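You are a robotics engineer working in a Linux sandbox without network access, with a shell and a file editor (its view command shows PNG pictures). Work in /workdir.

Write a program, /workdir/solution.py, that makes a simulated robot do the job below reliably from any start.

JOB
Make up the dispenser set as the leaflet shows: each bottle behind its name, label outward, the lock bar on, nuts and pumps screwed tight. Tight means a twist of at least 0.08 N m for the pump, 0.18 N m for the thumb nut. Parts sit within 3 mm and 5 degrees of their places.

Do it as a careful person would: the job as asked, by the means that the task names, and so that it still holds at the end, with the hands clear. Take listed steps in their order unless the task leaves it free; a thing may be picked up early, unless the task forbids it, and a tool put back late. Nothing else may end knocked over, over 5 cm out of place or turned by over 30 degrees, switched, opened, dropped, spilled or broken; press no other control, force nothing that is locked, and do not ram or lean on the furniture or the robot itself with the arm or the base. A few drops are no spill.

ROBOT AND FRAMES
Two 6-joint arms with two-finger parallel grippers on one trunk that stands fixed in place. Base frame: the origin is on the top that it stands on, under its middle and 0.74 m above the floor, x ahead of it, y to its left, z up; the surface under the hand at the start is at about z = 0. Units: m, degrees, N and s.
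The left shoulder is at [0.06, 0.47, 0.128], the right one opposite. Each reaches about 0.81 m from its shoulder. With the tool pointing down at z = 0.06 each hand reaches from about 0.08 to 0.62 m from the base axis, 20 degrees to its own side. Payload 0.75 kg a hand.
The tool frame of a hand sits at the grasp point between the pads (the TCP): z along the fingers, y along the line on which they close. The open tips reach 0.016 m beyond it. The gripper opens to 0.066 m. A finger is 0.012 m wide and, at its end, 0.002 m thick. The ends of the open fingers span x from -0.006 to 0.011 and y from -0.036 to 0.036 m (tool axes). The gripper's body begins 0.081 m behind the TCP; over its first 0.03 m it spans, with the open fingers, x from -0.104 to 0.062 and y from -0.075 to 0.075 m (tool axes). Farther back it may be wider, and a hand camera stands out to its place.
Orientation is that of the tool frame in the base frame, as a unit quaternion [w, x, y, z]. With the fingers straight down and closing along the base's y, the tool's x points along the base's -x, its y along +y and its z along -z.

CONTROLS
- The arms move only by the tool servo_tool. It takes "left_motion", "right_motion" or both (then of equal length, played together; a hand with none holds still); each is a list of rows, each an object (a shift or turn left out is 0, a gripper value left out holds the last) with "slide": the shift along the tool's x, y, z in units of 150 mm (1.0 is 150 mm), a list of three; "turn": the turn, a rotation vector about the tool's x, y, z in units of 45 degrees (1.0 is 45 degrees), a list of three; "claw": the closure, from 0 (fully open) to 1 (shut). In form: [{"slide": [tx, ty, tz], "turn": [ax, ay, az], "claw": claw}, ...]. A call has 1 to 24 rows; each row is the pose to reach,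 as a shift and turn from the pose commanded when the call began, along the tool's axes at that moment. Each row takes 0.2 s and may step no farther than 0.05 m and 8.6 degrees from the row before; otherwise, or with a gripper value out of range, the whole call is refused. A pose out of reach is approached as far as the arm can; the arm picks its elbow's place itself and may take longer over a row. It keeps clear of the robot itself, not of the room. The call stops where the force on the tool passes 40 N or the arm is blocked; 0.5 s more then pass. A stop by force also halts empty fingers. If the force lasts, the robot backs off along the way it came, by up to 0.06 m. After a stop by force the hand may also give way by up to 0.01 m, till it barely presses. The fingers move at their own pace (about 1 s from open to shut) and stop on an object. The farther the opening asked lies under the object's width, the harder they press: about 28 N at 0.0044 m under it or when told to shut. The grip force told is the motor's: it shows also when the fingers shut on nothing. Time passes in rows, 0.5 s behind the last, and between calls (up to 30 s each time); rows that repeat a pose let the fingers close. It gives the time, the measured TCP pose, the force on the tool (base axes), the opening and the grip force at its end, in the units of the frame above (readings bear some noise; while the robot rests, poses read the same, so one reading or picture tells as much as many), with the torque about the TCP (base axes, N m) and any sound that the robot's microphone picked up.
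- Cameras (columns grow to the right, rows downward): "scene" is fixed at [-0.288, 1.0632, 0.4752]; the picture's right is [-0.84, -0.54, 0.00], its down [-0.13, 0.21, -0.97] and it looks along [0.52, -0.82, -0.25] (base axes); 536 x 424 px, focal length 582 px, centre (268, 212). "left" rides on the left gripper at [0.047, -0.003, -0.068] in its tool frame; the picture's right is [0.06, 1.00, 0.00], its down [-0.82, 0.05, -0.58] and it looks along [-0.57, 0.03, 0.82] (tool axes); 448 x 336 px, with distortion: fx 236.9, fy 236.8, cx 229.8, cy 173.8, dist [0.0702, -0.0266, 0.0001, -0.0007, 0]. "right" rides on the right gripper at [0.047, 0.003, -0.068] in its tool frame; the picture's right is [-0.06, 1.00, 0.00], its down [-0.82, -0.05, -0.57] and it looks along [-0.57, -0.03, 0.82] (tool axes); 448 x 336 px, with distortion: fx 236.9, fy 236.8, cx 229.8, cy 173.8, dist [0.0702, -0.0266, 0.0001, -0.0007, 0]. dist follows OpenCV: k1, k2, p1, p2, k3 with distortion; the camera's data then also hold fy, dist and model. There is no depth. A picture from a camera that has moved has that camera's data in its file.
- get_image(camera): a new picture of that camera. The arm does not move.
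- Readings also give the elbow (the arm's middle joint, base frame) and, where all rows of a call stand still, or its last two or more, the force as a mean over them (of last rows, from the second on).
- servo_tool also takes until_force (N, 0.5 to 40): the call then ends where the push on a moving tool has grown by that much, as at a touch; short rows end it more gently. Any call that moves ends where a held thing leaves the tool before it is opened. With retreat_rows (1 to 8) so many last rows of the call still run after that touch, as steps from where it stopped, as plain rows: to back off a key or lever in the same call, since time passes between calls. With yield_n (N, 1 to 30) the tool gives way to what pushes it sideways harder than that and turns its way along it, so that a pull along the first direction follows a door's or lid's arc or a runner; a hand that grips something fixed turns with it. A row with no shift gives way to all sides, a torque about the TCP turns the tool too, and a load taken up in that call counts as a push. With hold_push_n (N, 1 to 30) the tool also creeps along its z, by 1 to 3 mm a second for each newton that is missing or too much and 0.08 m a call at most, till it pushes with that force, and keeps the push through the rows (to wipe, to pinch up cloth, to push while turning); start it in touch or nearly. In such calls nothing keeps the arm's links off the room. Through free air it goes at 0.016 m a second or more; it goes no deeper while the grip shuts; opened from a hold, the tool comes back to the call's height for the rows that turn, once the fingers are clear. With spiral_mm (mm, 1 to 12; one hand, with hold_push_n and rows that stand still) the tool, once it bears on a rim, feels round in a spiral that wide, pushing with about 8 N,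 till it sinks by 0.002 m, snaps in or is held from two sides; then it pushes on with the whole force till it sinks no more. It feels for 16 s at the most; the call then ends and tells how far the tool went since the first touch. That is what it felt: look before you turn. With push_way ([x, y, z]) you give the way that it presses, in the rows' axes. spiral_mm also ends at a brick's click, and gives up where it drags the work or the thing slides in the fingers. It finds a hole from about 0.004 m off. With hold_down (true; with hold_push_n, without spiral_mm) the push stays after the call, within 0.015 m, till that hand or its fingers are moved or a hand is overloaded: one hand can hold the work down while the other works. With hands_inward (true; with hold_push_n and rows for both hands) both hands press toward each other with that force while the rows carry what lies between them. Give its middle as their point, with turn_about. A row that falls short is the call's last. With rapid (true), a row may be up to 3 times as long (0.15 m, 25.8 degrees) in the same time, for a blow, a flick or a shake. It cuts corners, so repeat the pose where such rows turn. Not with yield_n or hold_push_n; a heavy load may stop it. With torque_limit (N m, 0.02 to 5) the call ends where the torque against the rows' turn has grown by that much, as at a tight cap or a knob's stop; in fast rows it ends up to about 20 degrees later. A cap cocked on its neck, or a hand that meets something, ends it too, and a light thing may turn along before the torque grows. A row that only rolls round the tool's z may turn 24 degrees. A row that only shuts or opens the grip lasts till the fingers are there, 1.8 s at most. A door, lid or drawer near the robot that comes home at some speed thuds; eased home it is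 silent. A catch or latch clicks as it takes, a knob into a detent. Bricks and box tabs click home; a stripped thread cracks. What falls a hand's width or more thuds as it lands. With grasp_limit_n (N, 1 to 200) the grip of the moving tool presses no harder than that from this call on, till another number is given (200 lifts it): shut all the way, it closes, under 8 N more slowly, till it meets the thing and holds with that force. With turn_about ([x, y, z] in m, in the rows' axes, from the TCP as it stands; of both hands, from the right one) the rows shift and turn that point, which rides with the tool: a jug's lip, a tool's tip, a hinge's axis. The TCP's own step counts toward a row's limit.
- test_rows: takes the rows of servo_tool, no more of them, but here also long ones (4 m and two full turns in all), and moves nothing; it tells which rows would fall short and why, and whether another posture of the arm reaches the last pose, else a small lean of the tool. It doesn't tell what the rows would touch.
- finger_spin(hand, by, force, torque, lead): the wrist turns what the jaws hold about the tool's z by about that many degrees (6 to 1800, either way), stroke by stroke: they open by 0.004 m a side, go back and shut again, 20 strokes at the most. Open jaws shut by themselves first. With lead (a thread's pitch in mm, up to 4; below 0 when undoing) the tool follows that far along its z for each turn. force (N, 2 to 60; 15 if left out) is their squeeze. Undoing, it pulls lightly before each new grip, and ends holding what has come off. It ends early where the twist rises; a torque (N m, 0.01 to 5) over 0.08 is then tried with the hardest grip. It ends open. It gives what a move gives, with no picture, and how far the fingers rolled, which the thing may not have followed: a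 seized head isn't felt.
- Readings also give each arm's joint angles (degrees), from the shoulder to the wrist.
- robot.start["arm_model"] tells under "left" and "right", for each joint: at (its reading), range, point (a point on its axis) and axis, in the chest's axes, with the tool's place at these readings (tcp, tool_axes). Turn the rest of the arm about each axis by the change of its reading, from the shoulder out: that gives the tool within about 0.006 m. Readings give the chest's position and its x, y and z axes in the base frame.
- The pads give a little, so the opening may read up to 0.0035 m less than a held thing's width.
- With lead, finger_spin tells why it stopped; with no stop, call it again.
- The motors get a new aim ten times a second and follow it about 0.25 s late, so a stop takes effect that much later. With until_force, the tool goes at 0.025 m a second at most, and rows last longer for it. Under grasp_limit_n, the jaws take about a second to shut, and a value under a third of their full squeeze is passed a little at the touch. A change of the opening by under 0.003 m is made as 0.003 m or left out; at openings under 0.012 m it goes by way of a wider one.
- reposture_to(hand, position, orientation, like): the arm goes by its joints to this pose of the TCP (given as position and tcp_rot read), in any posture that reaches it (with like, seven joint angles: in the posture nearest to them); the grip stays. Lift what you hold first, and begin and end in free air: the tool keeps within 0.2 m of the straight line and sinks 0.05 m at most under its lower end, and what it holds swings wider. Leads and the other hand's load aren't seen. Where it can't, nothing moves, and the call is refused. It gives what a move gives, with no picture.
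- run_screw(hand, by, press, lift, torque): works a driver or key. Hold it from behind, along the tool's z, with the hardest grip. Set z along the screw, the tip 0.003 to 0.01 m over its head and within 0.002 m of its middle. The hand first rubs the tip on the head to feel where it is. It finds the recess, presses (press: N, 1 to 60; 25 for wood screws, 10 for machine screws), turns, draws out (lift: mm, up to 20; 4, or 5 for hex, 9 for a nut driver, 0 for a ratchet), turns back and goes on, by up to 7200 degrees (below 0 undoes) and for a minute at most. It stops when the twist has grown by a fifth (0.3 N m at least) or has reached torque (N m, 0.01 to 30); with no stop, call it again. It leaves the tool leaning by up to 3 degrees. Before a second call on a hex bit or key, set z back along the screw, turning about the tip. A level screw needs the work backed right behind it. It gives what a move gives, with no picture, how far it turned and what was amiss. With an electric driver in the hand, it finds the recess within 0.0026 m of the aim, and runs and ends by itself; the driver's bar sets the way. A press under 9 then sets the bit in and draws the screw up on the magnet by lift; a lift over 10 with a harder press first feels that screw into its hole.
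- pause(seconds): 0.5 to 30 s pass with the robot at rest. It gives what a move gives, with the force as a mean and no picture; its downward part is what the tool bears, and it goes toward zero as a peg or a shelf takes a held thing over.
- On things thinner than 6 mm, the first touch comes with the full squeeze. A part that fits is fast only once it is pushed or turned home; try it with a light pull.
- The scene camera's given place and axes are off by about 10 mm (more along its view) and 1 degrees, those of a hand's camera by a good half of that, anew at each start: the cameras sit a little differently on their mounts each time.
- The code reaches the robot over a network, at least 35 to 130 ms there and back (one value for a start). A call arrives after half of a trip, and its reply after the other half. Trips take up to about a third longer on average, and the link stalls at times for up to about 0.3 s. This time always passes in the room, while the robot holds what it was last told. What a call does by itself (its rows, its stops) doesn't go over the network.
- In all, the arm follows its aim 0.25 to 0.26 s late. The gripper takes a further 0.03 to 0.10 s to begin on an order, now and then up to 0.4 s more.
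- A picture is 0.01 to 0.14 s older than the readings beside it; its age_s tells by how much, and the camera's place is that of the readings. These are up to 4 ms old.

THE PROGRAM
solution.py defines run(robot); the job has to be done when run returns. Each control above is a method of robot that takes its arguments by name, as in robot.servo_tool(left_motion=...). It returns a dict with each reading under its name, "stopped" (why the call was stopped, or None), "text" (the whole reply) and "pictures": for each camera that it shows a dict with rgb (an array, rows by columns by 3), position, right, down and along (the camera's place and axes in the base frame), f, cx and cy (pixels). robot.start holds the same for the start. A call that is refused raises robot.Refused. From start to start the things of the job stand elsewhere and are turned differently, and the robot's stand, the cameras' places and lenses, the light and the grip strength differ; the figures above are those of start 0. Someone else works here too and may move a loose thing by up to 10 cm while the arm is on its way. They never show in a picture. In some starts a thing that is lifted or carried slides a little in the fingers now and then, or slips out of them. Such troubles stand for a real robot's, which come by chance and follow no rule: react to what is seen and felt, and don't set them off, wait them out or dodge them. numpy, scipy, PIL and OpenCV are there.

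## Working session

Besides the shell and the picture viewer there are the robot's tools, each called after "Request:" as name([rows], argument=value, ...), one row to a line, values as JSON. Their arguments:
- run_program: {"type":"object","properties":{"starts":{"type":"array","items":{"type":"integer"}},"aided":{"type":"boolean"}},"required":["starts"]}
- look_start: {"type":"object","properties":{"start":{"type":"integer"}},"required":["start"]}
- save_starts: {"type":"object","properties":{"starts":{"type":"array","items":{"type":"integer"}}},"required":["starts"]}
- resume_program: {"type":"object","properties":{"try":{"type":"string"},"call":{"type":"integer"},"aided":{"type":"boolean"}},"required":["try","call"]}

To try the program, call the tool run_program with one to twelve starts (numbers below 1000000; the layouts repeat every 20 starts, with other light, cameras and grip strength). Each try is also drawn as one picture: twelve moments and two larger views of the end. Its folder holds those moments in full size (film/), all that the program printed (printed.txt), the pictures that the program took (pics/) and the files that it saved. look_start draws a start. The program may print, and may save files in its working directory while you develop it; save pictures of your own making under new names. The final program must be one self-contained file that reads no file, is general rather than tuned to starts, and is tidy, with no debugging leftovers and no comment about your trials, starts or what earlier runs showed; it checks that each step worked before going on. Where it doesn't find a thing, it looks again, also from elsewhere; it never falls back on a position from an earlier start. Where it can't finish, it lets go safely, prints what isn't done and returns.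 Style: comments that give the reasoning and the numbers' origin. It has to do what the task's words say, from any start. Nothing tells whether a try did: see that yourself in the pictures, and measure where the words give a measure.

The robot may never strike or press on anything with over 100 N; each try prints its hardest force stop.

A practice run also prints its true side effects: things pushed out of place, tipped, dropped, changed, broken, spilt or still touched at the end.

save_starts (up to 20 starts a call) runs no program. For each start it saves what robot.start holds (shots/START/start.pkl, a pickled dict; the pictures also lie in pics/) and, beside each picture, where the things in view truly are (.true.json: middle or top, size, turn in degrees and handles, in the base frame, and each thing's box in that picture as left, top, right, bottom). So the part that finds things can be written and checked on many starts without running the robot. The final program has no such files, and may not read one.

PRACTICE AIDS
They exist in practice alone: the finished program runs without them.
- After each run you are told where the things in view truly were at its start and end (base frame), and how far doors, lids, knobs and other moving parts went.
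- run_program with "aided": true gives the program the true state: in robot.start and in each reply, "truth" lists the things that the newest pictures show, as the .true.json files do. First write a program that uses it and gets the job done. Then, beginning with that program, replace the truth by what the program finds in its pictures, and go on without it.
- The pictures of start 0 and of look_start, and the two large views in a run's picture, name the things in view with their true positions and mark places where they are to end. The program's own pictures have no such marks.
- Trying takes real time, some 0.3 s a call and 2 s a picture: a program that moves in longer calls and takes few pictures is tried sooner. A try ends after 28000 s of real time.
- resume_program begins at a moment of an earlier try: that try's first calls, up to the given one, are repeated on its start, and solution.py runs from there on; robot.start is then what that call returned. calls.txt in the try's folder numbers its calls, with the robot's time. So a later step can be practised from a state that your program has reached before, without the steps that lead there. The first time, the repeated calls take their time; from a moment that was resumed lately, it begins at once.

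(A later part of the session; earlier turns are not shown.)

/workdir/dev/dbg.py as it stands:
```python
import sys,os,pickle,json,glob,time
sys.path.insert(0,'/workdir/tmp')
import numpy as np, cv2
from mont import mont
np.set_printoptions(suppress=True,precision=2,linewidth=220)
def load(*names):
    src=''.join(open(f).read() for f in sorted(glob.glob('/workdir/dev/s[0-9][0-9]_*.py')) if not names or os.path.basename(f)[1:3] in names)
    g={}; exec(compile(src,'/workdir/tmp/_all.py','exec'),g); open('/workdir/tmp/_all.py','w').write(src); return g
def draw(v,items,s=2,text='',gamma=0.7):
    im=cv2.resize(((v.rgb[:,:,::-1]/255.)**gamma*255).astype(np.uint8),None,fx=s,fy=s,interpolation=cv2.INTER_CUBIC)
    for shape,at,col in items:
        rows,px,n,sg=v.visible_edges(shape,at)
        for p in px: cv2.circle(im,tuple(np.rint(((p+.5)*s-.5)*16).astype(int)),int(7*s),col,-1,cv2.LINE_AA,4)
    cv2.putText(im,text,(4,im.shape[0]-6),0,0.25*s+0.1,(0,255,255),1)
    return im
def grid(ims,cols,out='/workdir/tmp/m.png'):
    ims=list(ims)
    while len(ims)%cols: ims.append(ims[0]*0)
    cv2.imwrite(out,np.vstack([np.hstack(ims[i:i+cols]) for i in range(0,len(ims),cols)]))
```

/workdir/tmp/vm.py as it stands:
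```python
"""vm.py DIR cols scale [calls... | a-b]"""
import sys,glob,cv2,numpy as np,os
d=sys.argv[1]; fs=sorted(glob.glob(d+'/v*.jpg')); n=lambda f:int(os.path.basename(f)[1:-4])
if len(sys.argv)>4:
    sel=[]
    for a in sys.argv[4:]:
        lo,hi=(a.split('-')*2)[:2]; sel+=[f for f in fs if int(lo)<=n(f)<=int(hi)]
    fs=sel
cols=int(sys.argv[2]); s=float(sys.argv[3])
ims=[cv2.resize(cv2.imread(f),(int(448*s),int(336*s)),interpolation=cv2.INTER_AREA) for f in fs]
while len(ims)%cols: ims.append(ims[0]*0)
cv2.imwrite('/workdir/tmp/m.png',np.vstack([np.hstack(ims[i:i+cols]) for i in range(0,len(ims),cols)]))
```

```bash
cd /workdir; cat dev/s84_hands.py dev/s86_bottles.py dev/s88_bar.py
```

```text
# ---------------------------------------------------------------- taking and carrying

def grip_at(x, z, heading, lean=0.0):
    """A hand's pose, in a part's frame, with the point between its pads at x, 0, z."""
    return hand_pose((x, 0, z), heading, lean) @ pose(-PADS)


class Handling(StandWork):
    def sweep(self, arm, place):
        """Pictures of the surroundings of a place, from one side after another."""
        for turn, distance, lean in ((55, 0.3, 5), (95, 0.3, 5), (0, 0.27, 0), (-45, 0.3, 10),
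                                     (-90, 0.3, 20), (20, 0.4, 15)):
            heading = self.outward(arm, place) + arm.sign * turn * DEG
            view = self.look_at(arm, np.r_[place[:2], 0.05], heading, distance, lean * DEG)
            if view is not None:
                yield view

    def sight(self, view, thing, place, radius):
        """See the thing where it was, or else search the picture for it."""
        return thing.known and self.track(view, thing) or self.find(view, thing, RESTS[thing.kind], place, radius)

    def choose_grip(self, arm, thing, grips, goal, opening):
        """The first of these grips that is in reach and clear both where the thing is and at its goal."""
        for grip in grips:
            ends = [arm.eased(at @ grip, grip_tip) for at in (thing.pose, goal) for grip_tip in [inverse(grip)[:3, 3]]]
            # The roll keeps 6 degrees in hand for the corrections to come.
            if all(arm.solve(T @ pose(turn=(0, 0, d * DEG))) is not None for T in ends for d in (-6, 0, 6)) \
                    and self.clearance(ends[0], opening, but=[thing]) > 2 * MM:
                return grip
        raise Trouble(f"there is no way to take the {thing.name}")

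    def grasp(self, arm, thing, width):
        """Shut the fingers; the pads' give makes them read up to 3.5 mm less than the width."""
        arm.set_fingers(0)
        note("gripped", opening=arm.opening, squeeze=arm.squeeze)  #DEV
        if not width - 4.5 * MM < arm.opening < width + 2 * MM:
            raise Trouble(f"the fingers missed the {thing.name}")

    def pick(self, arm, thing, grip, width, opening=GAPE, within=2 * MM):
        """Take the thing with the hand at grip in its frame, looking twice on the way down."""
        self.travel(arm, arm.eased(raised(thing.pose @ grip, self.ceiling(arm))), opening)
        for height in (0.03, 0):
            if not self.track(arm.view(), thing):
                raise Trouble(f"the {thing.name} is no longer where it was seen")
            arm.go(shifted(thing.pose @ grip, height * UP), pace=0.02)
        arm.settle(thing.pose @ grip, within)
        self.grasp(arm, thing, width)
        if thing.parent is None:
            thing.home = thing.pose
        # The fingers centre the thing between them.
        at = thing.seen_from(arm.hand)
        at[1, 3] = inverse(grip)[1, 3]
        thing.put(arm.hand, at, 0)
        arm.held, arm.grasp = thing, arm.opening
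        self.allow_slide(arm, (1.5, 0.5, 1.5), (1.5, 1.5, 2))

    def put_back(self, arm, opening):
        """Stand the held thing where it was taken from, and let go."""
        thing = arm.held
        T = thing.home @ inverse(thing.at)
        self.travel(arm, shifted(T, 0.025 * UP))
        arm.settle(shifted(T, 0.012 * UP), 3 * MM)
        arm.go(shifted(T, -3 * MM * UP), pace=0.003)
        arm.relax()
        arm.set_fingers(opening)
        thing.put(None, thing.home, spread_of((4, 4, 1), (0.5, 0.5, 4)))
        arm.held = None
        arm.go(arm.eased(raised(arm.pose, self.ceiling(arm))), pace=0.02)

    def allow_slide(self, arm, shift, turn):
        """The held thing may have moved by so much (mm, degrees; tool axes) between the pads."""
        back = adjoint(inverse(arm.held.at) @ pose(PADS + mm(0, 0, 14)))
        arm.held.loosen(back @ spread_of(shift, turn) @ back.T)

    def check_hold(self, arm):
        """A picture, from which is learnt how the thing sits in the hand by now."""
        thing, view = arm.held, arm.view()
        if arm.opening < arm.grasp - 4 * MM:
            raise Trouble(f"the {thing.name} has slipped out of the fingers")
        self.allow_slide(arm, (0.2, 0.1, 0.3), 0.2)
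        fit, steady = self.refit(view, thing), self.belief.cov.copy()
        self.allow_slide(arm, (3, 0.3, 4), (0.7, 6, 1.5))
        slid = self.refit(view, thing)
        note("hold", steady=fit.rating, slid=slid.rating)  #DEV
        if slid.rating > fit.rating + 0.04:
            fit = slid
        else:
            self.belief.cov = steady
        self.track(view, thing, 0.35, fit)
        return view

    def hand_for(self, arm, goal, height=0.0, pivot=(0, 0, 0)):
        """The hand's pose that puts what it holds so high over a pose on the stand. If the
        hand has to lean for its reach, it does so about a pivot on the thing."""
        T = self.stand.pose @ shifted(goal, height * UP) @ inverse(arm.held.at)
        return arm.eased(T, carry(arm.held.at, pivot))

    def watch(self, arm):
        """Put the other hand where its camera sees the stand and the work from the side."""
        other = self.other(arm)
        across = wrap(yaw_of(self.stand.pose), np.pi) - other.sign * 90 * DEG
        for T in self.vantages(other, carry(self.stand.pose, (0, 0, 0.1)), across, 0.3, 35 * DEG):
            return self.cross(other, T)

    def measure(self, arm):
        """Look, with the other hand too if it is watching, and tell how far the held thing's
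        feet are from their places (stand axes)."""
        thing, other = arm.held, self.other(arm)
        arm.hand.loosen(spread_of(0.7, 0.2))    # in touch, the arm bends more than it reads
        seen = self.track_stand(self.check_hold(arm))
        if not other.parked:
            view = other.view()
            for hull in finger_hulls(arm.opening):
                view.cover(carry(arm.hand.seen_from(other.camera), hull))
            seen |= self.track_stand(view)
            self.track(view, thing)
        if not seen:
            raise Trouble("the stand is no longer where it was seen")
        return self.astray(thing)

    def astray(self, thing):
        off = carry(thing.seen_from(self.stand), thing.kind.feet) - carry(thing.goal, thing.kind.feet)
        note("measure", off=(off * 1000).round(1), turn=(six(thing.seen_from(self.stand) @ inverse(thing.goal))[3:] / DEG).round(1))  #DEV
        return off

    def bring(self, arm, height):
        """Lift what has just been taken, and carry it to this height over its place."""
        arm.go(shifted(arm.pose, 0.03 * UP))
        self.check_hold(arm)
        self.travel(arm, self.hand_for(arm, arm.held.goal, height))
        self.watch(arm)
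        self.measure(arm)

    def enter(self, arm, hover, rim, bevel, radii, twist=0.0):
        """Get the held thing past a rim that lies so far over its place. It will not slide
        on the flat, but off a bevel it does when stirred. So it is set down, and lifted
        again with a better aim unless it has landed within the bevel's width."""
        thing = arm.held
        # On touching, the soft arm splays outward by about 1 mm.
        splay = unit((self.stand.pose @ thing.goal)[:2, 3] - arm.joints.shoulder[:2])
        allowance = -1 * MM * splay @ self.stand.pose[:2, :3]
        for attempt in range(10):
            aim = shifted(thing.goal, allowance * (1, 1, 0))
            arm.go(self.hand_for(arm, aim, hover + 4 * MM), pace=0.008)
            self.measure(arm)
            arm.settle(self.hand_for(arm, aim, hover), 1 * MM, carry(thing.at, thing.kind.feet), 5)
            arm.go(self.hand_for(arm, aim, rim - 5 * MM), pace=0.002)
            off = landing = self.measure(arm)
            if off[:, 2].max() > rim - 3 * MM and np.abs(off[:, :2]).max() < bevel:
                arm.stir(radii, 6 * MM, twist)
                off = self.measure(arm)
            if off[:, 2].max() < rim - 3 * MM and np.abs(off[:, :2]).max() < 4 * MM:
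                return
            allowance = np.clip(allowance - 0.6 * landing.mean(0), -4 * MM, 4 * MM)
        raise Trouble(f"the {thing.name} does not go in")

    def seat(self, arm):
        """Lower what has entered to its place; stirring frees it where it binds."""
        arm.go(self.hand_for(arm, arm.held.goal, -2 * MM), pace=0.004)
        for _ in range(4):
            if self.measure(arm)[:, 2].max() < 2.5 * MM:
                return
            arm.stir((3 * MM, 2 * MM), 4 * MM)
        raise Trouble(f"the {arm.held.name} does not go right down")

    def release(self, arm, opening):
        """Let go of what stands on the stand by now, go straight up, and look at it."""
        thing = arm.held
        arm.relax()
        arm.set_fingers(opening)
        thing.attach(self.stand, spread_of((1, 1, 3), 1))
        arm.held = None
        arm.go(arm.eased(raised(arm.pose, self.ceiling(arm))), pace=0.02)
        arm.hand.loosen(WANDER)
        self.stand.loosen(NUDGE)
        seen = False
        for view in (self.other(arm).view(), arm.view()):
            seen |= self.track_stand(view) and self.track(view, thing)
        if not seen or (np.abs(self.astray(thing)) > mm(4, 4, 3)).any():
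            raise Trouble(f"the {thing.name} does not sit in its place")
        self.join(thing)


# ---------------------------------------------------------------- names and bottles

NAME_PLATE = np.array(list(itertools.product(range(-24, 25, 3), (-40,), (14, 17, 20, 23, 26)))) * MM
LABEL = np.array([[(x, -24, z) for x in range(-13, 14, 2)] for z in range(42, 76)]) * MM
RESTS = {BOTTLE: [standing(BOTTLE, TRAY_FLOOR - 2 * MM)], BAR: [standing(BAR, 20 * MM)],
         NUT: [standing(NUT, TRAY_FLOOR - MM)], PUMP: [standing(PUMP, RACK_TOP)], RACK: [standing(RACK, 0, 1)]}


class BottleWork(Handling):
    def read_names(self):
        """Find the side that bears the names. Each name's plate has its bottle's colour."""
        stand = self.stand
        for lean, arm in itertools.product((25, 35, 15), self.arms):
            view = self.look_at(arm, stand.middle, -arm.sign * 90 * DEG, 0.25, lean * DEG)
            if view is None or not self.track_stand(view):
                continue
            if arm.camera.seen_from(stand)[1, 3] > 0:
                stand.turn(np.pi)
            # The top's glow tints this face, so the plates are compared with the wood
            # beside them: green is about 0.15 less red, orange 0.25 more.
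            at = stand.seen_from(arm.camera)
            *plates, wood = [view.redness(carry(at, NAME_PLATE + (x, 0, 0))) for x in (-PITCH, 0, PITCH, 0.11)]
            note("names", plates=np.array(plates) - wood)  #DEV
            green, orange = np.argmin(plates), np.argmax(plates)
            if plates[green] < wood - 0.06 and plates[orange] > wood + 0.08:
                for bottle, k in zip(self.bottles, (green, 3 - green - orange, orange)):
                    bottle.goal = pose(((k - 1) * PITCH, 0, POCKET_FLOOR))
                return
        raise Trouble("the names on the stand were not found")

    def lettering(self, view, bottle):
        """For each face in sight, by its turn from the front: how much darker the line
        of the name (0.058 m up) is than the blank lines over and under it."""
        at, screens, found = bottle.seen_from(view.arm.camera), Group(self.screens(bottle)), {}
        eye = inverse(at)[:3, 3]
        for turn in np.arange(4) * np.pi / 2:
            face = upright(0, 0, 0, turn)
            points = carry(face, LABEL)
            pixels, shown = view.in_view(carry(at, points))
            shown &= ~screens.hides(eye, points.reshape(-1, 3)).reshape(shown.shape)
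            columns = shown.all(0)
            if unit(eye - points.mean((0, 1))) @ face[:3, 1] > -0.12 or columns.mean() < 0.5:
                continue
            lines = cv2.remap(view.tones[..., 0].copy(), pixels.astype(np.float32), None, cv2.INTER_LINEAR)
            lines = np.convolve(lines[:, columns].mean(1), np.ones(3) / 3, "valid")
            found[turn] = max(1 - lines[k] / min(lines[:k].max(), lines[k:].max()) for k in range(10, 22))
        note("lettering", name=bottle.name, faces={round(t / DEG): round(float(v), 3) for t, v in found.items()})  #DEV
        return found

    def find_label(self, view, bottle):
        """Take the face on which the picture shows the label for the bottle's front."""
        faces = self.lettering(view, bottle)
        if max(faces.values(), default=0) < 0.12:
            return False
        bottle.turn(max(faces, key=faces.get))
        return True

    def locate_bottle(self, bottle):
        place = bottle.middle if bottle.known else np.array([0.36, 0.33, 0])
        for view in self.sweep(self.left, place):
            for other in self.bottles:
                if other is not bottle and not (other.known or other.placed):
                    self.sight(view, other, place, 0.2)
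            if self.sight(view, bottle, place, 0.2) and self.find_label(view, bottle):
                return
        raise Trouble(f"the {bottle.name} was not found")

    def set_bottle(self, bottle):
        arm, goal = self.left, bottle.goal
        self.locate_bottle(bottle)
        # The tips go 0.018 m under the shoulder, no more, so as to fit between two bottles.
        # Looking across the stand, the camera sees it on both sides of the bottle.
        grips = [grip_at(0, BOTTLE_SHOULDER - 2 * MM, h * DEG) for h in (90, -90, 0, 180)]
        self.pick(arm, bottle, self.choose_grip(arm, bottle, grips, self.stand.pose @ goal, GAPE), 48 * MM)
        self.bring(arm, 0.06)
        self.enter(arm, 28 * MM, DECK - POCKET_FLOOR, 2.2 * MM, (6 * MM, 3 * MM))
        self.seat(arm)
        self.release(arm, 55 * MM)


# ---------------------------------------------------------------- the lock bar

class BarWork(BottleWork):
    def survey_rack(self, wanted):
        """Find the wanted part on the right tray, and what stands in the way there."""
        place, things = np.array([0.36, -0.24, 0]), [self.rack, self.bar, *self.pumps]
        things = [thing for thing in things if thing.parent is None]
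        for count, view in enumerate(self.sweep(self.right, place)):
            for thing in things:
                if not thing.known:
                    self.find(view, thing, RESTS[thing.kind], place, 0.2, 0.5)
            if all(thing.known for thing in things) or wanted.known and count >= 3:
                return
        raise Trouble(f"the {wanted.name} was not found")

    def set_bar(self):
        arm, bar = self.right, self.bar
        self.survey_rack(bar)
        if abs(wrap(yaw_of(bar.pose) - yaw_of(self.stand.pose))) > 90 * DEG:
            bar.turn(np.pi)
        bar.goal = pose((0, 0, BAR_SEAT))
        # The tips end flush with its underside, where they will come between two bottles.
        grips = [grip_at(x * MM, 16 * MM, h * DEG) for x in (33, -33, 99, -99) for h in (0, 180)]
        note("clear", c=np.array([self.clearance(bar.pose @ g, 56 * MM, [bar]) for g in grips]))  #DEV
        grips.sort(key=lambda g: (-min(self.clearance(bar.pose @ g, 56 * MM, [bar]), 8 * MM), (bar.pose @ g)[0, 0] > 0))
        self.pick(arm, bar, self.choose_grip(arm, bar, grips, self.stand.pose @ bar.goal, 56 * MM), 44 * MM, 56 * MM)
        self.bring(arm, 0.05)
        # The necks stand 0.027 m over its seat and guide it to the studs.
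        self.enter(arm, 34 * MM, STUD_TIP - BAR_SEAT, 4 * MM, (3 * MM, 2 * MM), 1 * DEG)
        self.seat(arm)
        self.release(arm, 56 * MM)
```

```bash
cd /workdir; cat dev/s90_nuts.py dev/s95_job.py; cat dev/devlog.py; cat tmp/lg.sh
```

```text
# ---------------------------------------------------------------- nuts and pumps

class Thread:
    """How a part screws on (mm). It rests at rim over its place when it misses the
    thread's end, and at start when it has dropped onto the thread."""

    def __init__(self, lead, start, rim, width, tight):
        self.lead, self.start, self.rim, self.width = mm(lead, start, rim, width)
        self.tight = tight                          # N m, as the task asks
        self.turn = 2 * np.pi * start / lead        # from start to tight
        self.opening = self.width + 14 * MM


THREADS = {NUT: Thread(lead=1, start=6, rim=12, width=26, tight=0.18),
           PUMP: Thread(lead=4, start=8, rim=14, width=32, tight=0.08)}
PUMP_SEAT = 120.5 * MM
PUMP_TOP = 39.5 * MM
# Grips on the roll's axis. A nut carried by its upper 8 mm stays upright when it is
# pushed from below; turning is done with the tips 5 mm over the part's foot.
CARRY_GRIP = mm(0, 0, 26)
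TURN_GRIP = mm(0, 0, 21)
BIAS = {NUT: 2 * MM, PUMP: -2 * MM}
ROLL_FRICTION = 0.14    # N m; the most that the last joint reads when it turns freely


class ScrewWork(BarWork):
    def hang_on(self, arm):
        """Drop the held part onto its thread, and let go. There is under 1 mm of play, less
        than the arm can aim, so the part is set on the rim and feels its way round."""
        thing, thread = arm.held, THREADS[arm.held.kind]
        for _ in range(4):
            arm.go(self.hand_for(arm, thing.goal, thread.rim + 20 * MM), pace=0.005)
            arm.settle(self.hand_for(arm, thing.goal, thread.rim + 20 * MM), 3 * MM, height=4 * MM)
            self.measure(arm)
            arm.settle(self.hand_for(arm, thing.goal, thread.rim + 8 * MM), 1 * MM, [thing.at[:3, 3]], 5)
            arm.go(self.hand_for(arm, thing.goal, thread.rim), pace=0.002)
            if length(self.measure(arm)[0, :2]) < 3.5 * MM:
                # A harder push than 2 N would tip the part between the fingertips.
                arm.call("servo_tool", **{arm.side + "_motion": [{}] * 4}, hold_push_n=2, spiral_mm=3)
                self.measure(arm)       # a part that has tipped takes two looks to follow
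                off = self.measure(arm)[0]
                if off[2] < (thread.start + thread.rim) / 2 + BIAS[thing.kind] and length(off[:2]) < 4.5 * MM and tilt_of(thing.pose) < 12 * DEG:
                    arm.relax()
                    arm.set_fingers(thread.opening)
                    arm.held, thing.turned = None, 0.0
                    return self.on_thread(thing, yaw_of(thing.pose))
            arm.relax()
            arm.go(shifted(arm.pose, 0.025 * UP), pace=0.003)
            self.measure(arm)
            if tilt_of(DOWN @ thing.at) > 6 * DEG:
                break
        raise Trouble(f"the {thing.name} does not go onto its thread")

    def on_thread(self, thing, yaw):
        """Note the part as upright, with this yaw, and as high as its turns put it."""
        thread = THREADS[thing.kind]
        height = (self.stand.pose @ thing.goal)[2, 3] + thread.start * max(0, 1 - thing.turned / thread.turn)
        at = inverse(self.stand.pose) @ upright(*thing.pose[:2, 3], height, yaw)
        thing.put(self.stand, at, spread_of(1, (0.5, 0.5, 3)))

    def rise_over(self, arm, pump):
        """Lift the open fingers clear of the nozzle, which they would turn back with them."""
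        T = arm.eased(raised(arm.pose, pump.pose[2, 3] + PUMP_TOP + 0.03))     # the tips 0.014 m over it
        arm.go(T, pace=0.012)
        arm.settle(T, 8 * MM, height=5 * MM)

    def turn_back(self, arm, thing, low):
        """Turn the open hand back about the part, as far as the angle low allows."""
        if thing.kind is NUT:
            return arm.roll(low - arm.rolled)
        # The nozzle has to lie between the fingers, one way or the other.
        heading = heading_of(-arm.pose[:3, 0])
        turn = low + (arm.rolled + heading - heading_of(thing.pose[:3, 1]) - low) % np.pi - arm.rolled
        self.rise_over(arm, thing)
        arm.roll(turn)
        arm.go(hand_pose(thing.pose[:3, 3] + TURN_GRIP + 5 * MM * UP, heading - turn), pace=0.008)

    def centre_on(self, arm, thing, point=(0, 0, 0)):
        """Centre this point of the hand on the part by eye, and shut the fingers."""
        thing.loosen(spread_of((2, 2, 1), 0))   # what counts here is its place from the hand
        self.track(arm.view(), thing, 0.4)
        T = hand_pose(thing.pose[:3, 3] + TURN_GRIP, heading_of(-arm.pose[:3, 0])) @ pose(-np.array(point))
        arm.settle(T, 1.2 * MM, tries=5, height=2 * MM)
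        self.grasp(arm, thing, THREADS[thing.kind].width)

    def turn_on(self, arm, thing, angle, pace, **options):
        """Turn the gripped part. The hand goes down with the thread, or it would draw a bottle up."""
        before = arm.rolled
        reply = arm.roll(angle, pace, THREADS[thing.kind].lead * angle / (2 * np.pi), **options)
        thing.turned += arm.rolled - before
        self.on_thread(thing, yaw_of(thing.pose) - (arm.rolled - before))
        note("stroke", by=(arm.rolled - before) / DEG, total=thing.turned / DEG, torque=reply[arm.side + "_wrist_torque"][2], opening=arm.opening)  #DEV
        return reply[arm.side + "_wrist_torque"][2], reply["stopped"]

    def stroke(self, arm, thing, high, free):
        """Turn up to the angle high, and tell whether the twist rose on the way. A stop comes a
        row or two late, so the last 60 degrees go slowly. free collects the idle torques."""
        thread = THREADS[thing.kind]
        while high - arm.rolled > 15 * DEG:
            fast = thread.turn - 60 * DEG - thing.turned
            angle, pace = (fast, 12 * DEG) if fast > 15 * DEG else (65 * DEG, 3 * DEG)
            torque, stopped = self.turn_on(arm, thing, min(angle, high - arm.rolled), pace, torque_limit=0.07)
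            if stopped or torque > np.median(free or [ROLL_FRICTION]) + 0.06:
                return True
            free.append(torque)
        return False

    def tighten(self, arm, thing, friction):
        """Turn on in steps of 3 degrees, and tell whether the twist reached what is asked. It goes
        on to twice that, or till the pads have slid for 9 degrees: sliding, they roll off the part."""
        tight, twists = THREADS[thing.kind].tight, [0.0]
        self.centre_on(arm, thing, PADS)
        while len(twists) < 12 and max(twists) < 2 * tight and sum(np.array(twists) > 0.8 * tight) < 4:
            twists.append(self.turn_on(arm, thing, 3 * DEG, 3 * DEG)[0] - friction)
        note("tighten", twists=np.array(twists), friction=float(friction))  #DEV
        return max(twists) > tight

    def screw(self, arm, thing):
        """Run the part down its thread stroke by stroke, and tighten it."""
        thread, free = THREADS[thing.kind], []
        low, high = arm.roll_range()
        high -= 35 * DEG        # kept in hand for tightening
        note("range", low=low / DEG, high=high / DEG)  #DEV
        for _ in range(int(1.5 * thread.turn / min(high - low, np.pi)) + 3):
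            self.turn_back(arm, thing, low)
            self.centre_on(arm, thing)
            risen = self.stroke(arm, thing, high, free)
            self.stand.loosen(NUDGE)
            arm.set_fingers(thread.opening)
            if not risen:
                continue
            tight = self.tighten(arm, thing, np.median(free or [ROLL_FRICTION]))
            if tight and thing.turned < 0.75 * thread.turn:     # it has jammed askew: undo it and start anew
                self.turn_on(arm, thing, low - arm.rolled, 12 * DEG)
                thing.turned, tight = max(0, thing.turned), False
            arm.set_fingers(thread.opening)
            if tight:
                note("screwed", total=thing.turned / DEG)  #DEV
                thing.goal = upright(*thing.goal[:3, 3], yaw_of(thing.at))
                self.join(thing)
                return arm.go(arm.eased(raised(arm.pose, self.ceiling(arm))), pace=0.015)
        thing.turned = None
        raise Trouble(f"the {thing.name} turns without getting tight")

    def return_to(self, arm, thing):
        """Come back with the open hand to a part that is already on its thread."""
        heading = self.outward(arm, thing.middle)
        if thing.kind is PUMP:
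            heading += wrap(heading_of(thing.pose[:3, 1]) - heading, np.pi)
        T = hand_pose(thing.pose[:3, 3] + TURN_GRIP, heading)
        self.travel(arm, arm.eased(raised(T, self.ceiling(arm))), THREADS[thing.kind].opening)
        view = arm.view()
        if not self.track_stand(view) or not self.track(view, thing, 0.4):
            thing.turned = None
            raise Trouble(f"the {thing.name} is no longer where it was seen")
        arm.go(hand_pose(thing.pose[:3, 3] + TURN_GRIP + 5 * MM * UP, heading), pace=0.008)

    def locate_nut(self, nut):
        place = nut.middle if nut.known else np.array([0.36, 0.28, 0])
        for view in self.sweep(self.left, place):
            for other in self.nuts:
                if other is not nut and not (other.known or other.placed):
                    self.sight(view, other, place, 0.2)
            if self.sight(view, nut, place, 0.2):
                return
        raise Trouble("a thumb nut was not found")

    def set_nut(self, nut, end):
        arm = self.left
        if nut.turned is None:
            self.locate_nut(nut)
            nut.turn(self.outward(arm, nut.middle) - yaw_of(nut.pose))
            across = wrap(yaw_of(self.stand.pose), np.pi) - 90 * DEG
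            nut.goal = upright(end, 0, BAR_SEAT + BAR_THICKNESS, across - yaw_of(self.stand.pose))
            self.pick(arm, nut, hand_pose(CARRY_GRIP, 0), 26 * MM, 44 * MM, 1.2 * MM)
            arm.go(shifted(arm.pose, 0.03 * UP), pace=0.008)
            self.check_hold(arm)
            self.travel(arm, self.hand_for(arm, nut.goal, 0.04))
            self.measure(arm)
            self.hang_on(arm)
        else:
            self.return_to(arm, nut)
        self.screw(arm, nut)

    def find_nozzle(self, view, pump):
        """Turn the pump's frame to where the picture shows all three edges of its nozzle."""
        def clearness(at):
            edges = [view.visible_edges(edge, at, 1.5)[1:] for edge in NOZZLE]
            return np.prod([view.steps(*edge, 2)[1].max(1).mean() if len(edge[0]) > 2 else 0 for edge in edges])

        turns = np.arange(0, 360, 4) * DEG
        scores = np.array([clearness(pump.seen_from(view.arm.camera) @ upright(0, 0, 0, turn)) for turn in turns])
        best = turns[scores.argmax()]
        rival = scores[np.abs(wrap(turns - best)) > 20 * DEG].max()
        note("nozzle", turn=best / DEG, best=float(scores.max()), other=float(rival))  #DEV
        pump.turn(best)
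        pump.loosen(spread_of(0, (0, 0, 4)))
        return scores.max() > max(0.6, 1.15 * rival)

    def locate_pump(self, pump):
        """Look straight down on the pump, which shows where its nozzle points."""
        for heading in (0, 90, -60):
            if not pump.known:
                self.survey_rack(pump)
            view = self.look_at(self.right, carry(pump.pose, mm(0, 0, 30)), heading * DEG, 0.14, -10 * DEG)
            pump.loosen(spread_of((3, 3, 1), (0.5, 0.5, 3)))
            if view is None:
                continue
            seen = self.sight(view, pump, pump.middle, 0.12) if pump.turned is None else self.track_stand(view)
            if seen and self.find_nozzle(view, pump):
                self.track(view, pump)
                return
        raise Trouble("a pump was not found")

    def feed_tube(self, arm):
        """Lower the held pump's tube through the neck, whose bore leaves it 5 mm of play."""
        pump, rim = arm.held, THREADS[PUMP].rim

        def at(height):     # of the collar over the neck
            return self.hand_for(arm, pump.goal, rim + height, (0, 0, -min(height, TUBE)))

        self.travel(arm, at(TUBE + 0.02))
        for _ in range(3):
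            self.measure(arm)
            arm.settle(at(TUBE + 0.011), 1.5 * MM, [carry(pump.at, (0, 0, -TUBE))])
            self.measure(arm)
            off = carry(pump.seen_from(self.stand), (0, 0, -TUBE)) - pump.goal[:3, 3]
            if length(off[:2]) < 2.5 * MM:
                return arm.go(at(TUBE), at(0.06), at(0.04), pace=0.005)
        raise Trouble("the pump's tube cannot be brought over the neck")

    def set_pump(self, pump, bottle):
        arm = self.right
        self.locate_pump(pump)
        if pump.turned is None:
            # It gets tight after two whole turns, so put on facing front it ends as in the leaflet.
            pump.goal = pose((bottle.goal[0, 3], 0, PUMP_SEAT))
            grips = [hand_pose(TURN_GRIP, h * DEG) for h in (90, -90)]
            grips.sort(key=lambda grip: (self.stand.pose @ pump.goal @ grip)[1, 0])
            grip = self.choose_grip(arm, pump, grips, self.stand.pose @ pump.goal, 46 * MM)
            self.pick(arm, pump, grip, 32 * MM, 46 * MM, 1.2 * MM)
            arm.go(arm.eased(shifted(arm.pose, (TUBE + 0.01) * UP), carry(pump.at, (0, 0, -TUBE))), pace=0.012)
            self.check_hold(arm)
            self.feed_tube(arm)
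            self.hang_on(arm)
        else:
            self.return_to(arm, pump)
        self.screw(arm, pump)


# ---------------------------------------------------------------- the job

class Job(ScrewWork):
    def free_hands(self):
        """Stand what a hand holds where it came from, open the fingers, and go up."""
        for arm in self.arms:
            thing = arm.held
            if thing and arm.opening > arm.grasp - 4 * MM:
                arm.relax()
                self.put_back(arm, min(GAPE, arm.grasp + 14 * MM))
            elif thing:
                thing.attach(None, 0)
                thing.known, arm.held = False, None
            if arm.squeeze > 5:
                arm.relax()
                arm.set_fingers(min(GAPE, arm.opening + 14 * MM))
            if arm.pose[2, 3] < self.ceiling(arm) - 0.015:
                arm.go(arm.eased(raised(arm.pose, self.ceiling(arm))), pace=0.015)

    def persist(self, step, *details):
        """Do a step. After a trouble, free the hands, see where the stand is, and try again."""
        for attempt in range(5):
            try:
                if attempt:
                    self.free_hands()
                    if self.stand.known:
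                        self.survey_stand(self.left, self.stand.middle, 1)
                return step(*details)
            except Trouble as trouble:
                note("TROUBLE", text=str(trouble))  #DEV
                problem = trouble
        raise problem

    def place_stand(self):
        for arm, near in ((self.left, np.array([0.37, 0.03, 0])), (self.right, None)):
            self.survey_stand(arm, self.stand.middle if self.stand.known else near, 3)
        self.bring_stand()

    def steps(self):
        """The leaflet's steps in their order, each with what is done after it."""
        for arm in self.arms:
            yield f"finding the {arm.side} camera", self.calibrate, arm
        yield "bringing the stand within reach", self.place_stand
        yield "reading the names", self.read_names
        for bottle in self.bottles:
            yield f"the {bottle.name}", self.set_bottle, bottle
        yield "the lock bar", self.set_bar
        for nut, end, which in zip(self.nuts, (-POST, POST), ("first", "second")):
            yield f"the {which} thumb nut", self.set_nut, nut, end
        for pump, bottle in zip(self.pumps, self.bottles):
            yield f"the pump of the {bottle.name}", self.set_pump, pump, bottle


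def run(robot):
    job = Job(robot)
    steps = list(job.steps())
    try:
        while steps:
            job.persist(*steps[0][1:])
            note("DONE", step=steps[0][0])  #DEV
            steps.pop(0)
        print("The dispenser set is made up.")
    except Trouble as trouble:
        print(f"Gave up, as {trouble}. Not done: {', '.join(step[0] for step in steps)}.")
    try:
        job.free_hands()
        for arm in job.arms:
            if not arm.parked:
                job.park(arm)
    except Trouble as trouble:
        print(f"The hands are not clear, as {trouble}.")


# ================================================================ DEV ONLY
import pickle, time, os
class _Dev:
    views=[]; log=[]; scene=None; calls=0; replies=[]; truth={}; lines=[]
def _f(v,k=1): return '['+' '.join('%.1f'%(x*k) for x in np.ravel(v))+']'
def _p(T): return '%s yaw %.1f tilt %.1f'%(_f(T[:3,3],1000),yaw_of(T)/DEG,min(tilt_of(T),np.pi-tilt_of(T))/DEG)
def say(*a): _Dev.lines.append('%3d '%_Dev.calls+' '.join(str(x) for x in a))
def _flush(view):
    if getattr(view,'drawn',None) is None: return
    s=2; im=cv2.resize(((view.rgb[:,:,::-1]/255.)**.7*255).astype(np.uint8),None,fx=s,fy=s,interpolation=cv2.INTER_CUBIC)
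    for i,(px,col,text) in enumerate(view.drawn):
        for p in px: cv2.circle(im,tuple(np.rint(((p+.5)*s-.5)*16).astype(int)),18,col,-1,cv2.LINE_AA,4)
        cv2.putText(im,text,(4,im.shape[0]-8-24*i),0,.7,col,2)
    cv2.putText(im,str(view.call)+' '+view.arm.side,(4,24),0,.8,(0,255,255),2)
    cv2.imwrite('v%03d.jpg'%view.call,im,[1,88])
def note(what,**k):
    if what=='scene': _Dev.scene=k['scene']
    elif what=='view':
        for v in _Dev.views: _flush(v)
        v=k['view']; v.drawn=[]; v.call=_Dev.calls or (0 if v.arm.side=='left' else 999); _Dev.views=[v]
    elif what=='fit':
        v,f=k['view'],k['fit']
        if f is None: say('  ',k['name'],'NOT FOUND'); v.drawn.append(([],(0,0,255),k['name']+' none')); return
        free=v.free
        if k['name']=='fingers': v.free=v.whole
        px=v.visible_edges(k['shape'],f.at)[1]; v.free=free
        text='%s r%.2f m%.2f n%d c%.2f s%.0f'%(k['name'],getattr(f,'rating',f.match),f.match,f.count,getattr(f,'share',0),getattr(f,'surprise',0))
        v.drawn.append((px,((0,255,0),(255,255,0),(255,0,255))[len(v.drawn)%3] if k['ok'] else (0,0,255),text))
        t=k.get('thing'); extra=''
        if t is not None:
            extra=_p(v.pose@f.at) if t.parent is None or t.parent not in (v.arm.hand,) else 'in hand '+_f(six(DOWN@v.arm.camera.at@f.at)/[MM,MM,MM,DEG,DEG,DEG])
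        say('  ',v.arm.side[0],'OK ' if k['ok'] else 'BAD',text,extra)
        _Dev.log.append(dict(call=v.call,name=k['name'],side=v.arm.side,at=f.at,info=f.info,ok=k['ok'],angles=v.arm.joints.angles.copy(),opening=v.arm.opening,mount=v.arm.camera.at.copy(),match=f.match,
            held=v.arm.held.name if v.arm.held else None,zeros=v.arm.joints.zeros.copy(),world=None if t is None else t.pose,inhand=t is not None and t.parent is v.arm.hand,placed=t is not None and t.parent is _Dev.scene.stand))
    elif what=='go':
        d=k['at'][:3,3]-k['T'][:3,3]; r=_Dev.replies[-1][2]
        say(k['side'][0],'go',_f(k['T'][:3,3],1000),'hd %.0f lean %.0f'%(heading_of(-k['T'][:3,0])/DEG,180-tilt_of(k['T'])/DEG),'off',_f(d,1000),_f(six(k['at']@inverse(k['T']))[3:]/DEG),'F',_f(r[k['side']+'_wrist_force']),'lag',_f((k['arm'].aim-k['arm'].joints.angles)/DEG),'mv',_f((k['arm'].joints.angles-k['before'])/DEG),k['stopped'] or '')
    else: say(what,{a:(_p(b) if getattr(b,'shape',0)==(4,4) else np.round(b,4).tolist() if isinstance(b,(np.ndarray,float)) else b) for a,b in k.items()})
class _Recorder:
    def __init__(s,robot): s._r=robot; s.start=robot.start; s.Refused=robot.Refused; _Dev.replies.append(('start',{},s._strip(robot.start)))
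    def _strip(s,r):
        r=dict(r); r['pictures']={c:{a:b for a,b in p.items() if a!='rgb'} for c,p in (r.get('pictures') or {}).items()}; return r
    def __getattr__(s,name):
        def call(**k):
            _Dev.calls+=1
            try: r=getattr(s._r,name)(**k)
            except s.Refused as e:
                _Dev.replies.append((name,k,str(e))); say('REFUSED',name,str(e)[:300]); raise
            _Dev.replies.append((name,k,s._strip(r)))
            if name not in('get_image',) and (name!='servo_tool' or len(k)>1 or r['stopped']):
                t=r['text']; own=[l for l in t.split('\n') if not l.startswith(('left_','right_','chest','time_s','left joints','right joints'))]
                say('CALL',name,{a:b for a,b in k.items() if 'motion' not in a},'t',r.get('time_s'),' | '.join(own)[:600])
            return r
        return call
_run=run
def run(robot):
    t0=time.time()
    try: _run(_Recorder(robot))
    except BaseException:
        import traceback; say(traceback.format_exc()); raise
    finally:
        for v in _Dev.views: _flush(v)
        if _Dev.scene:
            for a in _Dev.scene.arms: say(a.side,'zeros',_f(a.joints.zeros/DEG),'mount',_f((a.camera.at-a.told_mount)[:3,3],1000),'sag',_f(a.sag/DEG))
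            for t in _Dev.scene.things:
                if t.known: say(t.name,_p(t.pose))
        say('real',round(time.time()-t0),'cpu',round(time.process_time()))
        open('dev.txt','w').write('\n'.join(_Dev.lines)+'\n'); pickle.dump(dict(replies=_Dev.replies,log=_Dev.log),open('log.pkl','wb'))
#!/bin/bash
# lg.sh RUN from to pattern
awk -v a=${2:-0} -v b=${3:-99999} '$1>=a && $1<=b' /workdir/runs/$1/dev.txt | grep -E "${4:-stroke|tighten|screwed|gripped|TROUBLE|DONE|nozzle|spiral|measure}" | sed -e "s/'opening'/o/; s/'torque'/t/; s/'by'/by/; s/'squeeze'/sq/; s/CALL servo_tool {'hold_push_n'.*} t [0-9.]* the [a-z]* tool went since the/SPIRAL/; s/'//g" | cut -c1-${5:-150}
```

```bash
cd /workdir; for s in 100 101 102 105 106 107; do echo "== $s"; grep -E "TROUBLE|trouble|DONE|REFUSED|real|Traceback" runs/046_start$s/dev.txt | sed "s/'//g; s/{step: //; s/{text: //; s/}//" | cut -c1-110 | awk '{printf "%s; ", $0} END {print ""}'; done
```

```text
== 100
  0 DONE finding the left camera;   0 DONE finding the right camera;  24 trouble the left arm was stopped: left hand out of reach, approached as far as the arm can;  28 DONE bringing the stand within reach;  33 DONE reading the names;  68 DONE the shampoo bottle; 114 DONE the conditioner bottle; 155 DONE the body wash bottle; 191 DONE the lock bar; 295 DONE the first thumb nut; 413 DONE the second thumb nut; 420 TROUBLE the pump is no longer where it was seen; 428 TROUBLE the pump is no longer where it was seen; 435 TROUBLE the pump is no longer where it was seen; 442 TROUBLE the pump is no longer where it was seen; 449 TROUBLE the pump is no longer where it was seen; 449 real 552 cpu 60; 
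== 101
  0 DONE finding the left camera;   0 DONE finding the right camera;  43 DONE bringing the stand within reach;  48 DONE reading the names;  96 DONE the shampoo bottle; 151 TROUBLE the conditioner bottle does not go right down; 212 DONE the conditioner bottle; 260 DONE the body wash bottle; 294 DONE the lock bar; 393 DONE the first thumb nut; 497 DONE the second thumb nut; 589 DONE the pump of the shampoo bottle; 678 DONE the pump of the conditioner bottle; 684 TROUBLE the pump is no longer where it was seen; 695 TROUBLE the pump is no longer where it was seen; 706 TROUBLE the pump is no longer where it was seen; 717 TROUBLE the pump is no longer where it was seen; 728 TROUBLE the pump is no longer where it was seen; 730 real 823 cpu 93; 
== 102
  0 DONE finding the left camera;   0 DONE finding the right camera;  47 DONE bringing the stand within reach;  52 DONE reading the names;  86 DONE the shampoo bottle; 126 DONE the conditioner bottle; 139 TROUBLE the body wash bottle was not found; 181 DONE the body wash bottle; 218 DONE the lock bar; 324 DONE the first thumb nut; 331 TROUBLE the thumb nut is no longer where it was seen; 340 TROUBLE the thumb nut is no longer where it was seen; 439 DONE the second thumb nut; 444 TROUBLE the pump is no longer where it was seen; 452 TROUBLE the pump is no longer where it was seen; 459 TROUBLE the pump is no longer where it was seen; 466 TROUBLE the pump is no longer where it was seen; 473 TROUBLE the pump is no longer where it was seen; 473 real 561 cpu 67; 
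== 105
  0 DONE finding the left camera;   0 DONE finding the right camera;  26 trouble the left arm was stopped: left hand out of reach, approached as far as the arm can;  48 DONE bringing the stand within reach;  50 DONE reading the names;  89 DONE the shampoo bottle; 133 DONE the conditioner bottle; 174 DONE the body wash bottle; 211 DONE the lock bar; 228 TROUBLE the left arm was stopped: stopped in row 5 (left hand): the held thing left the tool; the commande; 245 TROUBLE a thumb nut was not found; 259 TROUBLE a thumb nut was not found; 273 TROUBLE a thumb nut was not found; 287 TROUBLE a thumb nut was not found; 287 real 287 cpu 54; 
== 106
  0 DONE finding the left camera;   0 DONE finding the right camera;  46 DONE bringing the stand within reach;  51 DONE reading the names;  93 DONE the shampoo bottle; 138 DONE the conditioner bottle; 181 DONE the body wash bottle; 218 DONE the lock bar; 313 DONE the first thumb nut; 437 DONE the second thumb nut; 442 TROUBLE the pump is no longer where it was seen; 539 DONE the pump of the shampoo bottle; 543 TROUBLE the pump is no longer where it was seen; 550 TROUBLE the pump is no longer where it was seen; 557 TROUBLE the pump is no longer where it was seen; 564 TROUBLE the pump is no longer where it was seen; 571 TROUBLE the pump is no longer where it was seen; 571 real 692 cpu 78; 
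== 107
  0 DONE finding the left camera;   0 DONE finding the right camera;  40 DONE bringing the stand within reach;  43 DONE reading the names;  55 TROUBLE the left arm was stopped: stopped in row 3 (left hand): the held thing left the tool; the commande;  92 DONE the shampoo bottle; 132 DONE the conditioner bottle; 170 DONE the body wash bottle; 213 DONE the lock bar; 225 TROUBLE the thumb nut is no longer where it was seen; 320 DONE the first thumb nut; 420 DONE the second thumb nut; 527 DONE the pump of the shampoo bottle; 620 DONE the pump of the conditioner bottle; 715 DONE the pump of the body wash bottle; 716 real 861 cpu 96; 
```

```bash
cd /workdir; tmp/lg.sh 046_start100 413 430 . 170 | grep -v " go " | head -40; echo; tmp/lg.sh 046_start102 439 453 . 170 | grep -v " go "| head -30; echo; tmp/lg.sh 046_start106 539 551 . 170 | grep -v " go "| head; python3 tmp/vm.py runs/046_start100 3 0.6 415-430
```

```text
413 DONE {step: the second thumb nut}
416    r OK  pump r0.66 m0.69 n173 c0.00 s5 [475.3 -325.8 97.1] yaw -91.8 tilt 1.5
416 nozzle {turn: 0.0, best: 0.9683, other: 0.3949}
416    r OK  pump r0.66 m0.67 n176 c0.00 s1 [475.2 -325.7 97.1] yaw -91.9 tilt 1.8
418    r OK  pump r0.52 m0.53 n193 c0.00 s4 [475.5 -326.3 95.0] yaw -91.8 tilt 1.2
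420    r BAD pump r0.48 m0.49 n221 c0.00 s2 [477.2 -326.3 94.7] yaw -91.8 tilt 1.2
420 TROUBLE {text: the pump is no longer where it was seen}
423    l OK  stand r0.69 m0.71 n548 c0.00 s6 [231.9 1.6 0.5] yaw 11.0 tilt 0.3
426    r OK  pump r0.64 m0.66 n174 c0.00 s2 [476.8 -326.6 95.9] yaw -93.2 tilt 2.0
426 nozzle {turn: 0.0, best: 0.9774, other: 0.3371}
426    r OK  pump r0.65 m0.66 n174 c0.00 s1 [476.8 -326.5 96.0] yaw -93.4 tilt 2.3
428    r BAD pump r0.49 m0.50 n192 c0.00 s1 [476.8 -326.4 95.4] yaw -93.3 tilt 2.2
428 TROUBLE {text: the pump is no longer where it was seen}
430    l OK  stand r0.71 m0.72 n553 c0.00 s1 [231.2 0.3 0.2] yaw 10.7 tilt 0.3

439 DONE {step: the second thumb nut}
442    r OK  pump r0.61 m0.64 n179 c0.00 s9 [444.8 -277.5 97.0] yaw -100.1 tilt 2.2
442 nozzle {turn: 0.0, best: 0.9578, other: 0.361}
442    r OK  pump r0.64 m0.65 n177 c0.00 s1 [444.7 -277.4 96.9] yaw -100.2 tilt 2.5
444    r BAD pump r0.46 m0.47 n212 c0.00 s4 [445.1 -277.9 94.6] yaw -99.8 tilt 1.9
444 TROUBLE {text: the pump is no longer where it was seen}
447    l OK  stand r0.72 m0.76 n589 c0.00 s11 [225.4 8.3 0.2] yaw 14.0 tilt 0.2
450    r OK  pump r0.65 m0.67 n169 c0.00 s0 [445.4 -277.8 95.2] yaw -100.3 tilt 2.2
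450 nozzle {turn: 0.0, best: 0.846, other: 0.2495}
450    r OK  pump r0.65 m0.67 n169 c0.00 s0 [445.4 -277.8 95.0] yaw -100.3 tilt 2.3
452    r BAD pump r0.47 m0.48 n212 c0.00 s3 [445.2 -277.9 94.0] yaw -100.0 tilt 2.2
452 TROUBLE {text: the pump is no longer where it was seen}

539 DONE {step: the pump of the shampoo bottle}
541    r OK  pump r0.62 m0.65 n140 c0.00 s5 [451.5 -298.1 93.9] yaw -90.0 tilt 1.5
541 nozzle {turn: 0.0, best: 0.9715, other: 0.5063}
541    r OK  pump r0.65 m0.66 n143 c0.00 s1 [451.5 -298.4 94.2] yaw -89.9 tilt 2.0
543    r BAD pump r0.46 m0.47 n148 c0.00 s2 [451.8 -298.6 93.4] yaw -90.1 tilt 1.8
543 TROUBLE {text: the pump is no longer where it was seen}
545    l OK  stand r0.71 m0.71 n568 c0.00 s0 [222.5 17.0 -0.1] yaw 12.8 tilt 0.2
548    r OK  pump r0.63 m0.65 n146 c0.00 s1 [451.5 -298.5 93.5] yaw -89.4 tilt 2.2
548 nozzle {turn: 0.0, best: 0.9696, other: 0.4533}
548    r OK  pump r0.63 m0.65 n146 c0.00 s0 [451.4 -298.7 93.7] yaw -89.3 tilt 2.4
```

View /workdir/tmp/m.png

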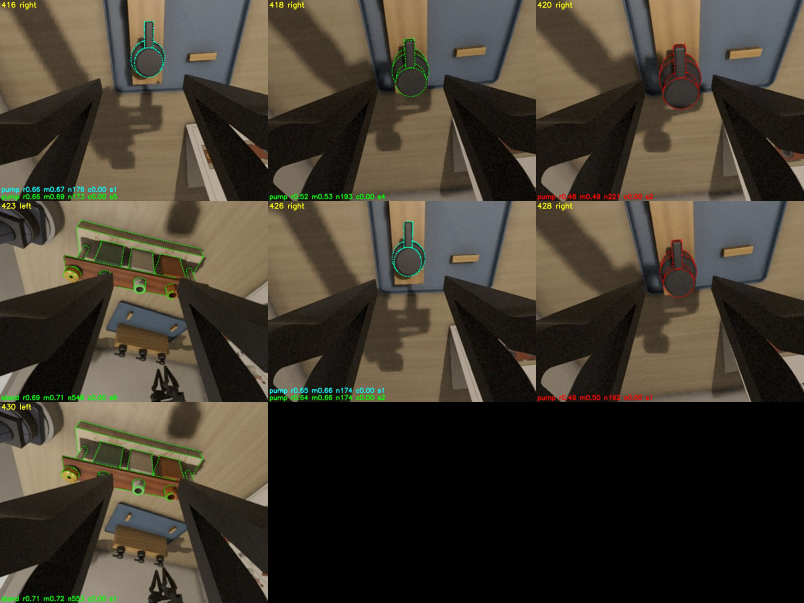

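```bash
cd /workdir; cat tmp/crop.py; ls runs/046_start100/pics | sed -n 1,3p; ls runs/046_start100/pics | wc -l; cat tmp/views.py; python3 - <<'E'
import cv2,glob,numpy as np
a=cv2.imread('/workdir/runs/046_start100/v420.jpg')[100:420,330:650]
b=cv2.imread('/workdir/runs/046_start102/v444.jpg')[100:420,330:650]
c=cv2.imread('/workdir/runs/046_start106/v543.jpg')[100:420,330:650]
cv2.imwrite('/workdir/tmp/m.png',cv2.resize(np.hstack([a,b,c]),None,fx=1.3,fy=1.3))
E
```

```text
import sys; sys.path.insert(0,'/workdir/tmp')
from views import *
run,name,half,s=sys.argv[1],sys.argv[2],int(sys.argv[3]),int(sys.argv[4]); want=[int(a) for a in sys.argv[5:]]
kind={'thumb nut':NUT,'pump':PUMP}[name]
out=[]
for c,v in views(run).items():
    es=[e for e in v.entries if e['name'].endswith(name)]
    if not es or want and c not in want: continue
    at=es[0]['at']; p=np.rint(v.project(carry(at,kind.middle))).astype(int)
    im=np.pad(((v.rgb[:,:,::-1]/255)**.6*255).astype(np.uint8),((half*2,)*2,(half*2,)*2,(0,0)))[p[1]+half:p[1]+3*half,p[0]+half:p[0]+3*half]
    im=cv2.resize(im,None,fx=s,fy=s,interpolation=cv2.INTER_CUBIC)
    for q in v.visible_edges(kind.whole,at)[1]: cv2.circle(im,tuple(np.rint((q-p+half+.5)*s-.5).astype(int)),1,(0,255,0),-1)
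    cv2.putText(im,str(c),(3,16),0,.6,(0,255,255),1); out.append(im)
n=min(len(out),max(1,1500//(2*half*s)))
while len(out)%n: out.append(out[0]*0)
cv2.imwrite('/workdir/tmp/m.png',np.vstack([np.hstack(out[i:i+n]) for i in range(0,len(out),n)]))
000_left.json
000_left.png
000_right.json
268
"""views(run): the View objects of a dev run by call, with .pose the believed camera pose"""
import sys; sys.path.insert(0,'/workdir/dev')
from dbg import *
G=load(); globals().update({k:v for k,v in G.items() if k not in('draw','grid','load')})
def views(run):
    d='/workdir/runs/'+run; L=pickle.load(open(d+'/log.pkl','rb')); R=L['replies']
    files=sorted((f for f in glob.glob(d+'/pics/*.png') if not os.path.basename(f).startswith('000_')),key=lambda f:int(os.path.basename(f).split('_')[0]))
    idx=[i for i,x in enumerate(R) if i and not isinstance(x[2],str) and x[2]['pictures']]
    files=files[len(files)-len(idx):]
    base=int(open(d+'/dev.txt').read().split('\n')[-2].split()[0])-(len(R)-1)
    out={}
    for i,f in zip(idx,files):
        side,p=list(R[i][2]['pictures'].items())[0]
        v=View(dict(p,rgb=cv2.imread(f)[:,:,::-1].copy())); v.side=side; v.call=i+base
        v.entries=es=[e for e in L['log'] if e['call']==v.call]
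        ok=[e for e in es if e['ok'] and e['world'] is not None]
        if ok: v.pose=ok[0]['world']@inverse(ok[0]['at'])
        if es:
            for hull in finger_hulls(es[0]['opening']): v.cover(carry(inverse(es[0]['mount']),hull))
        out[v.call]=v
    return out
```

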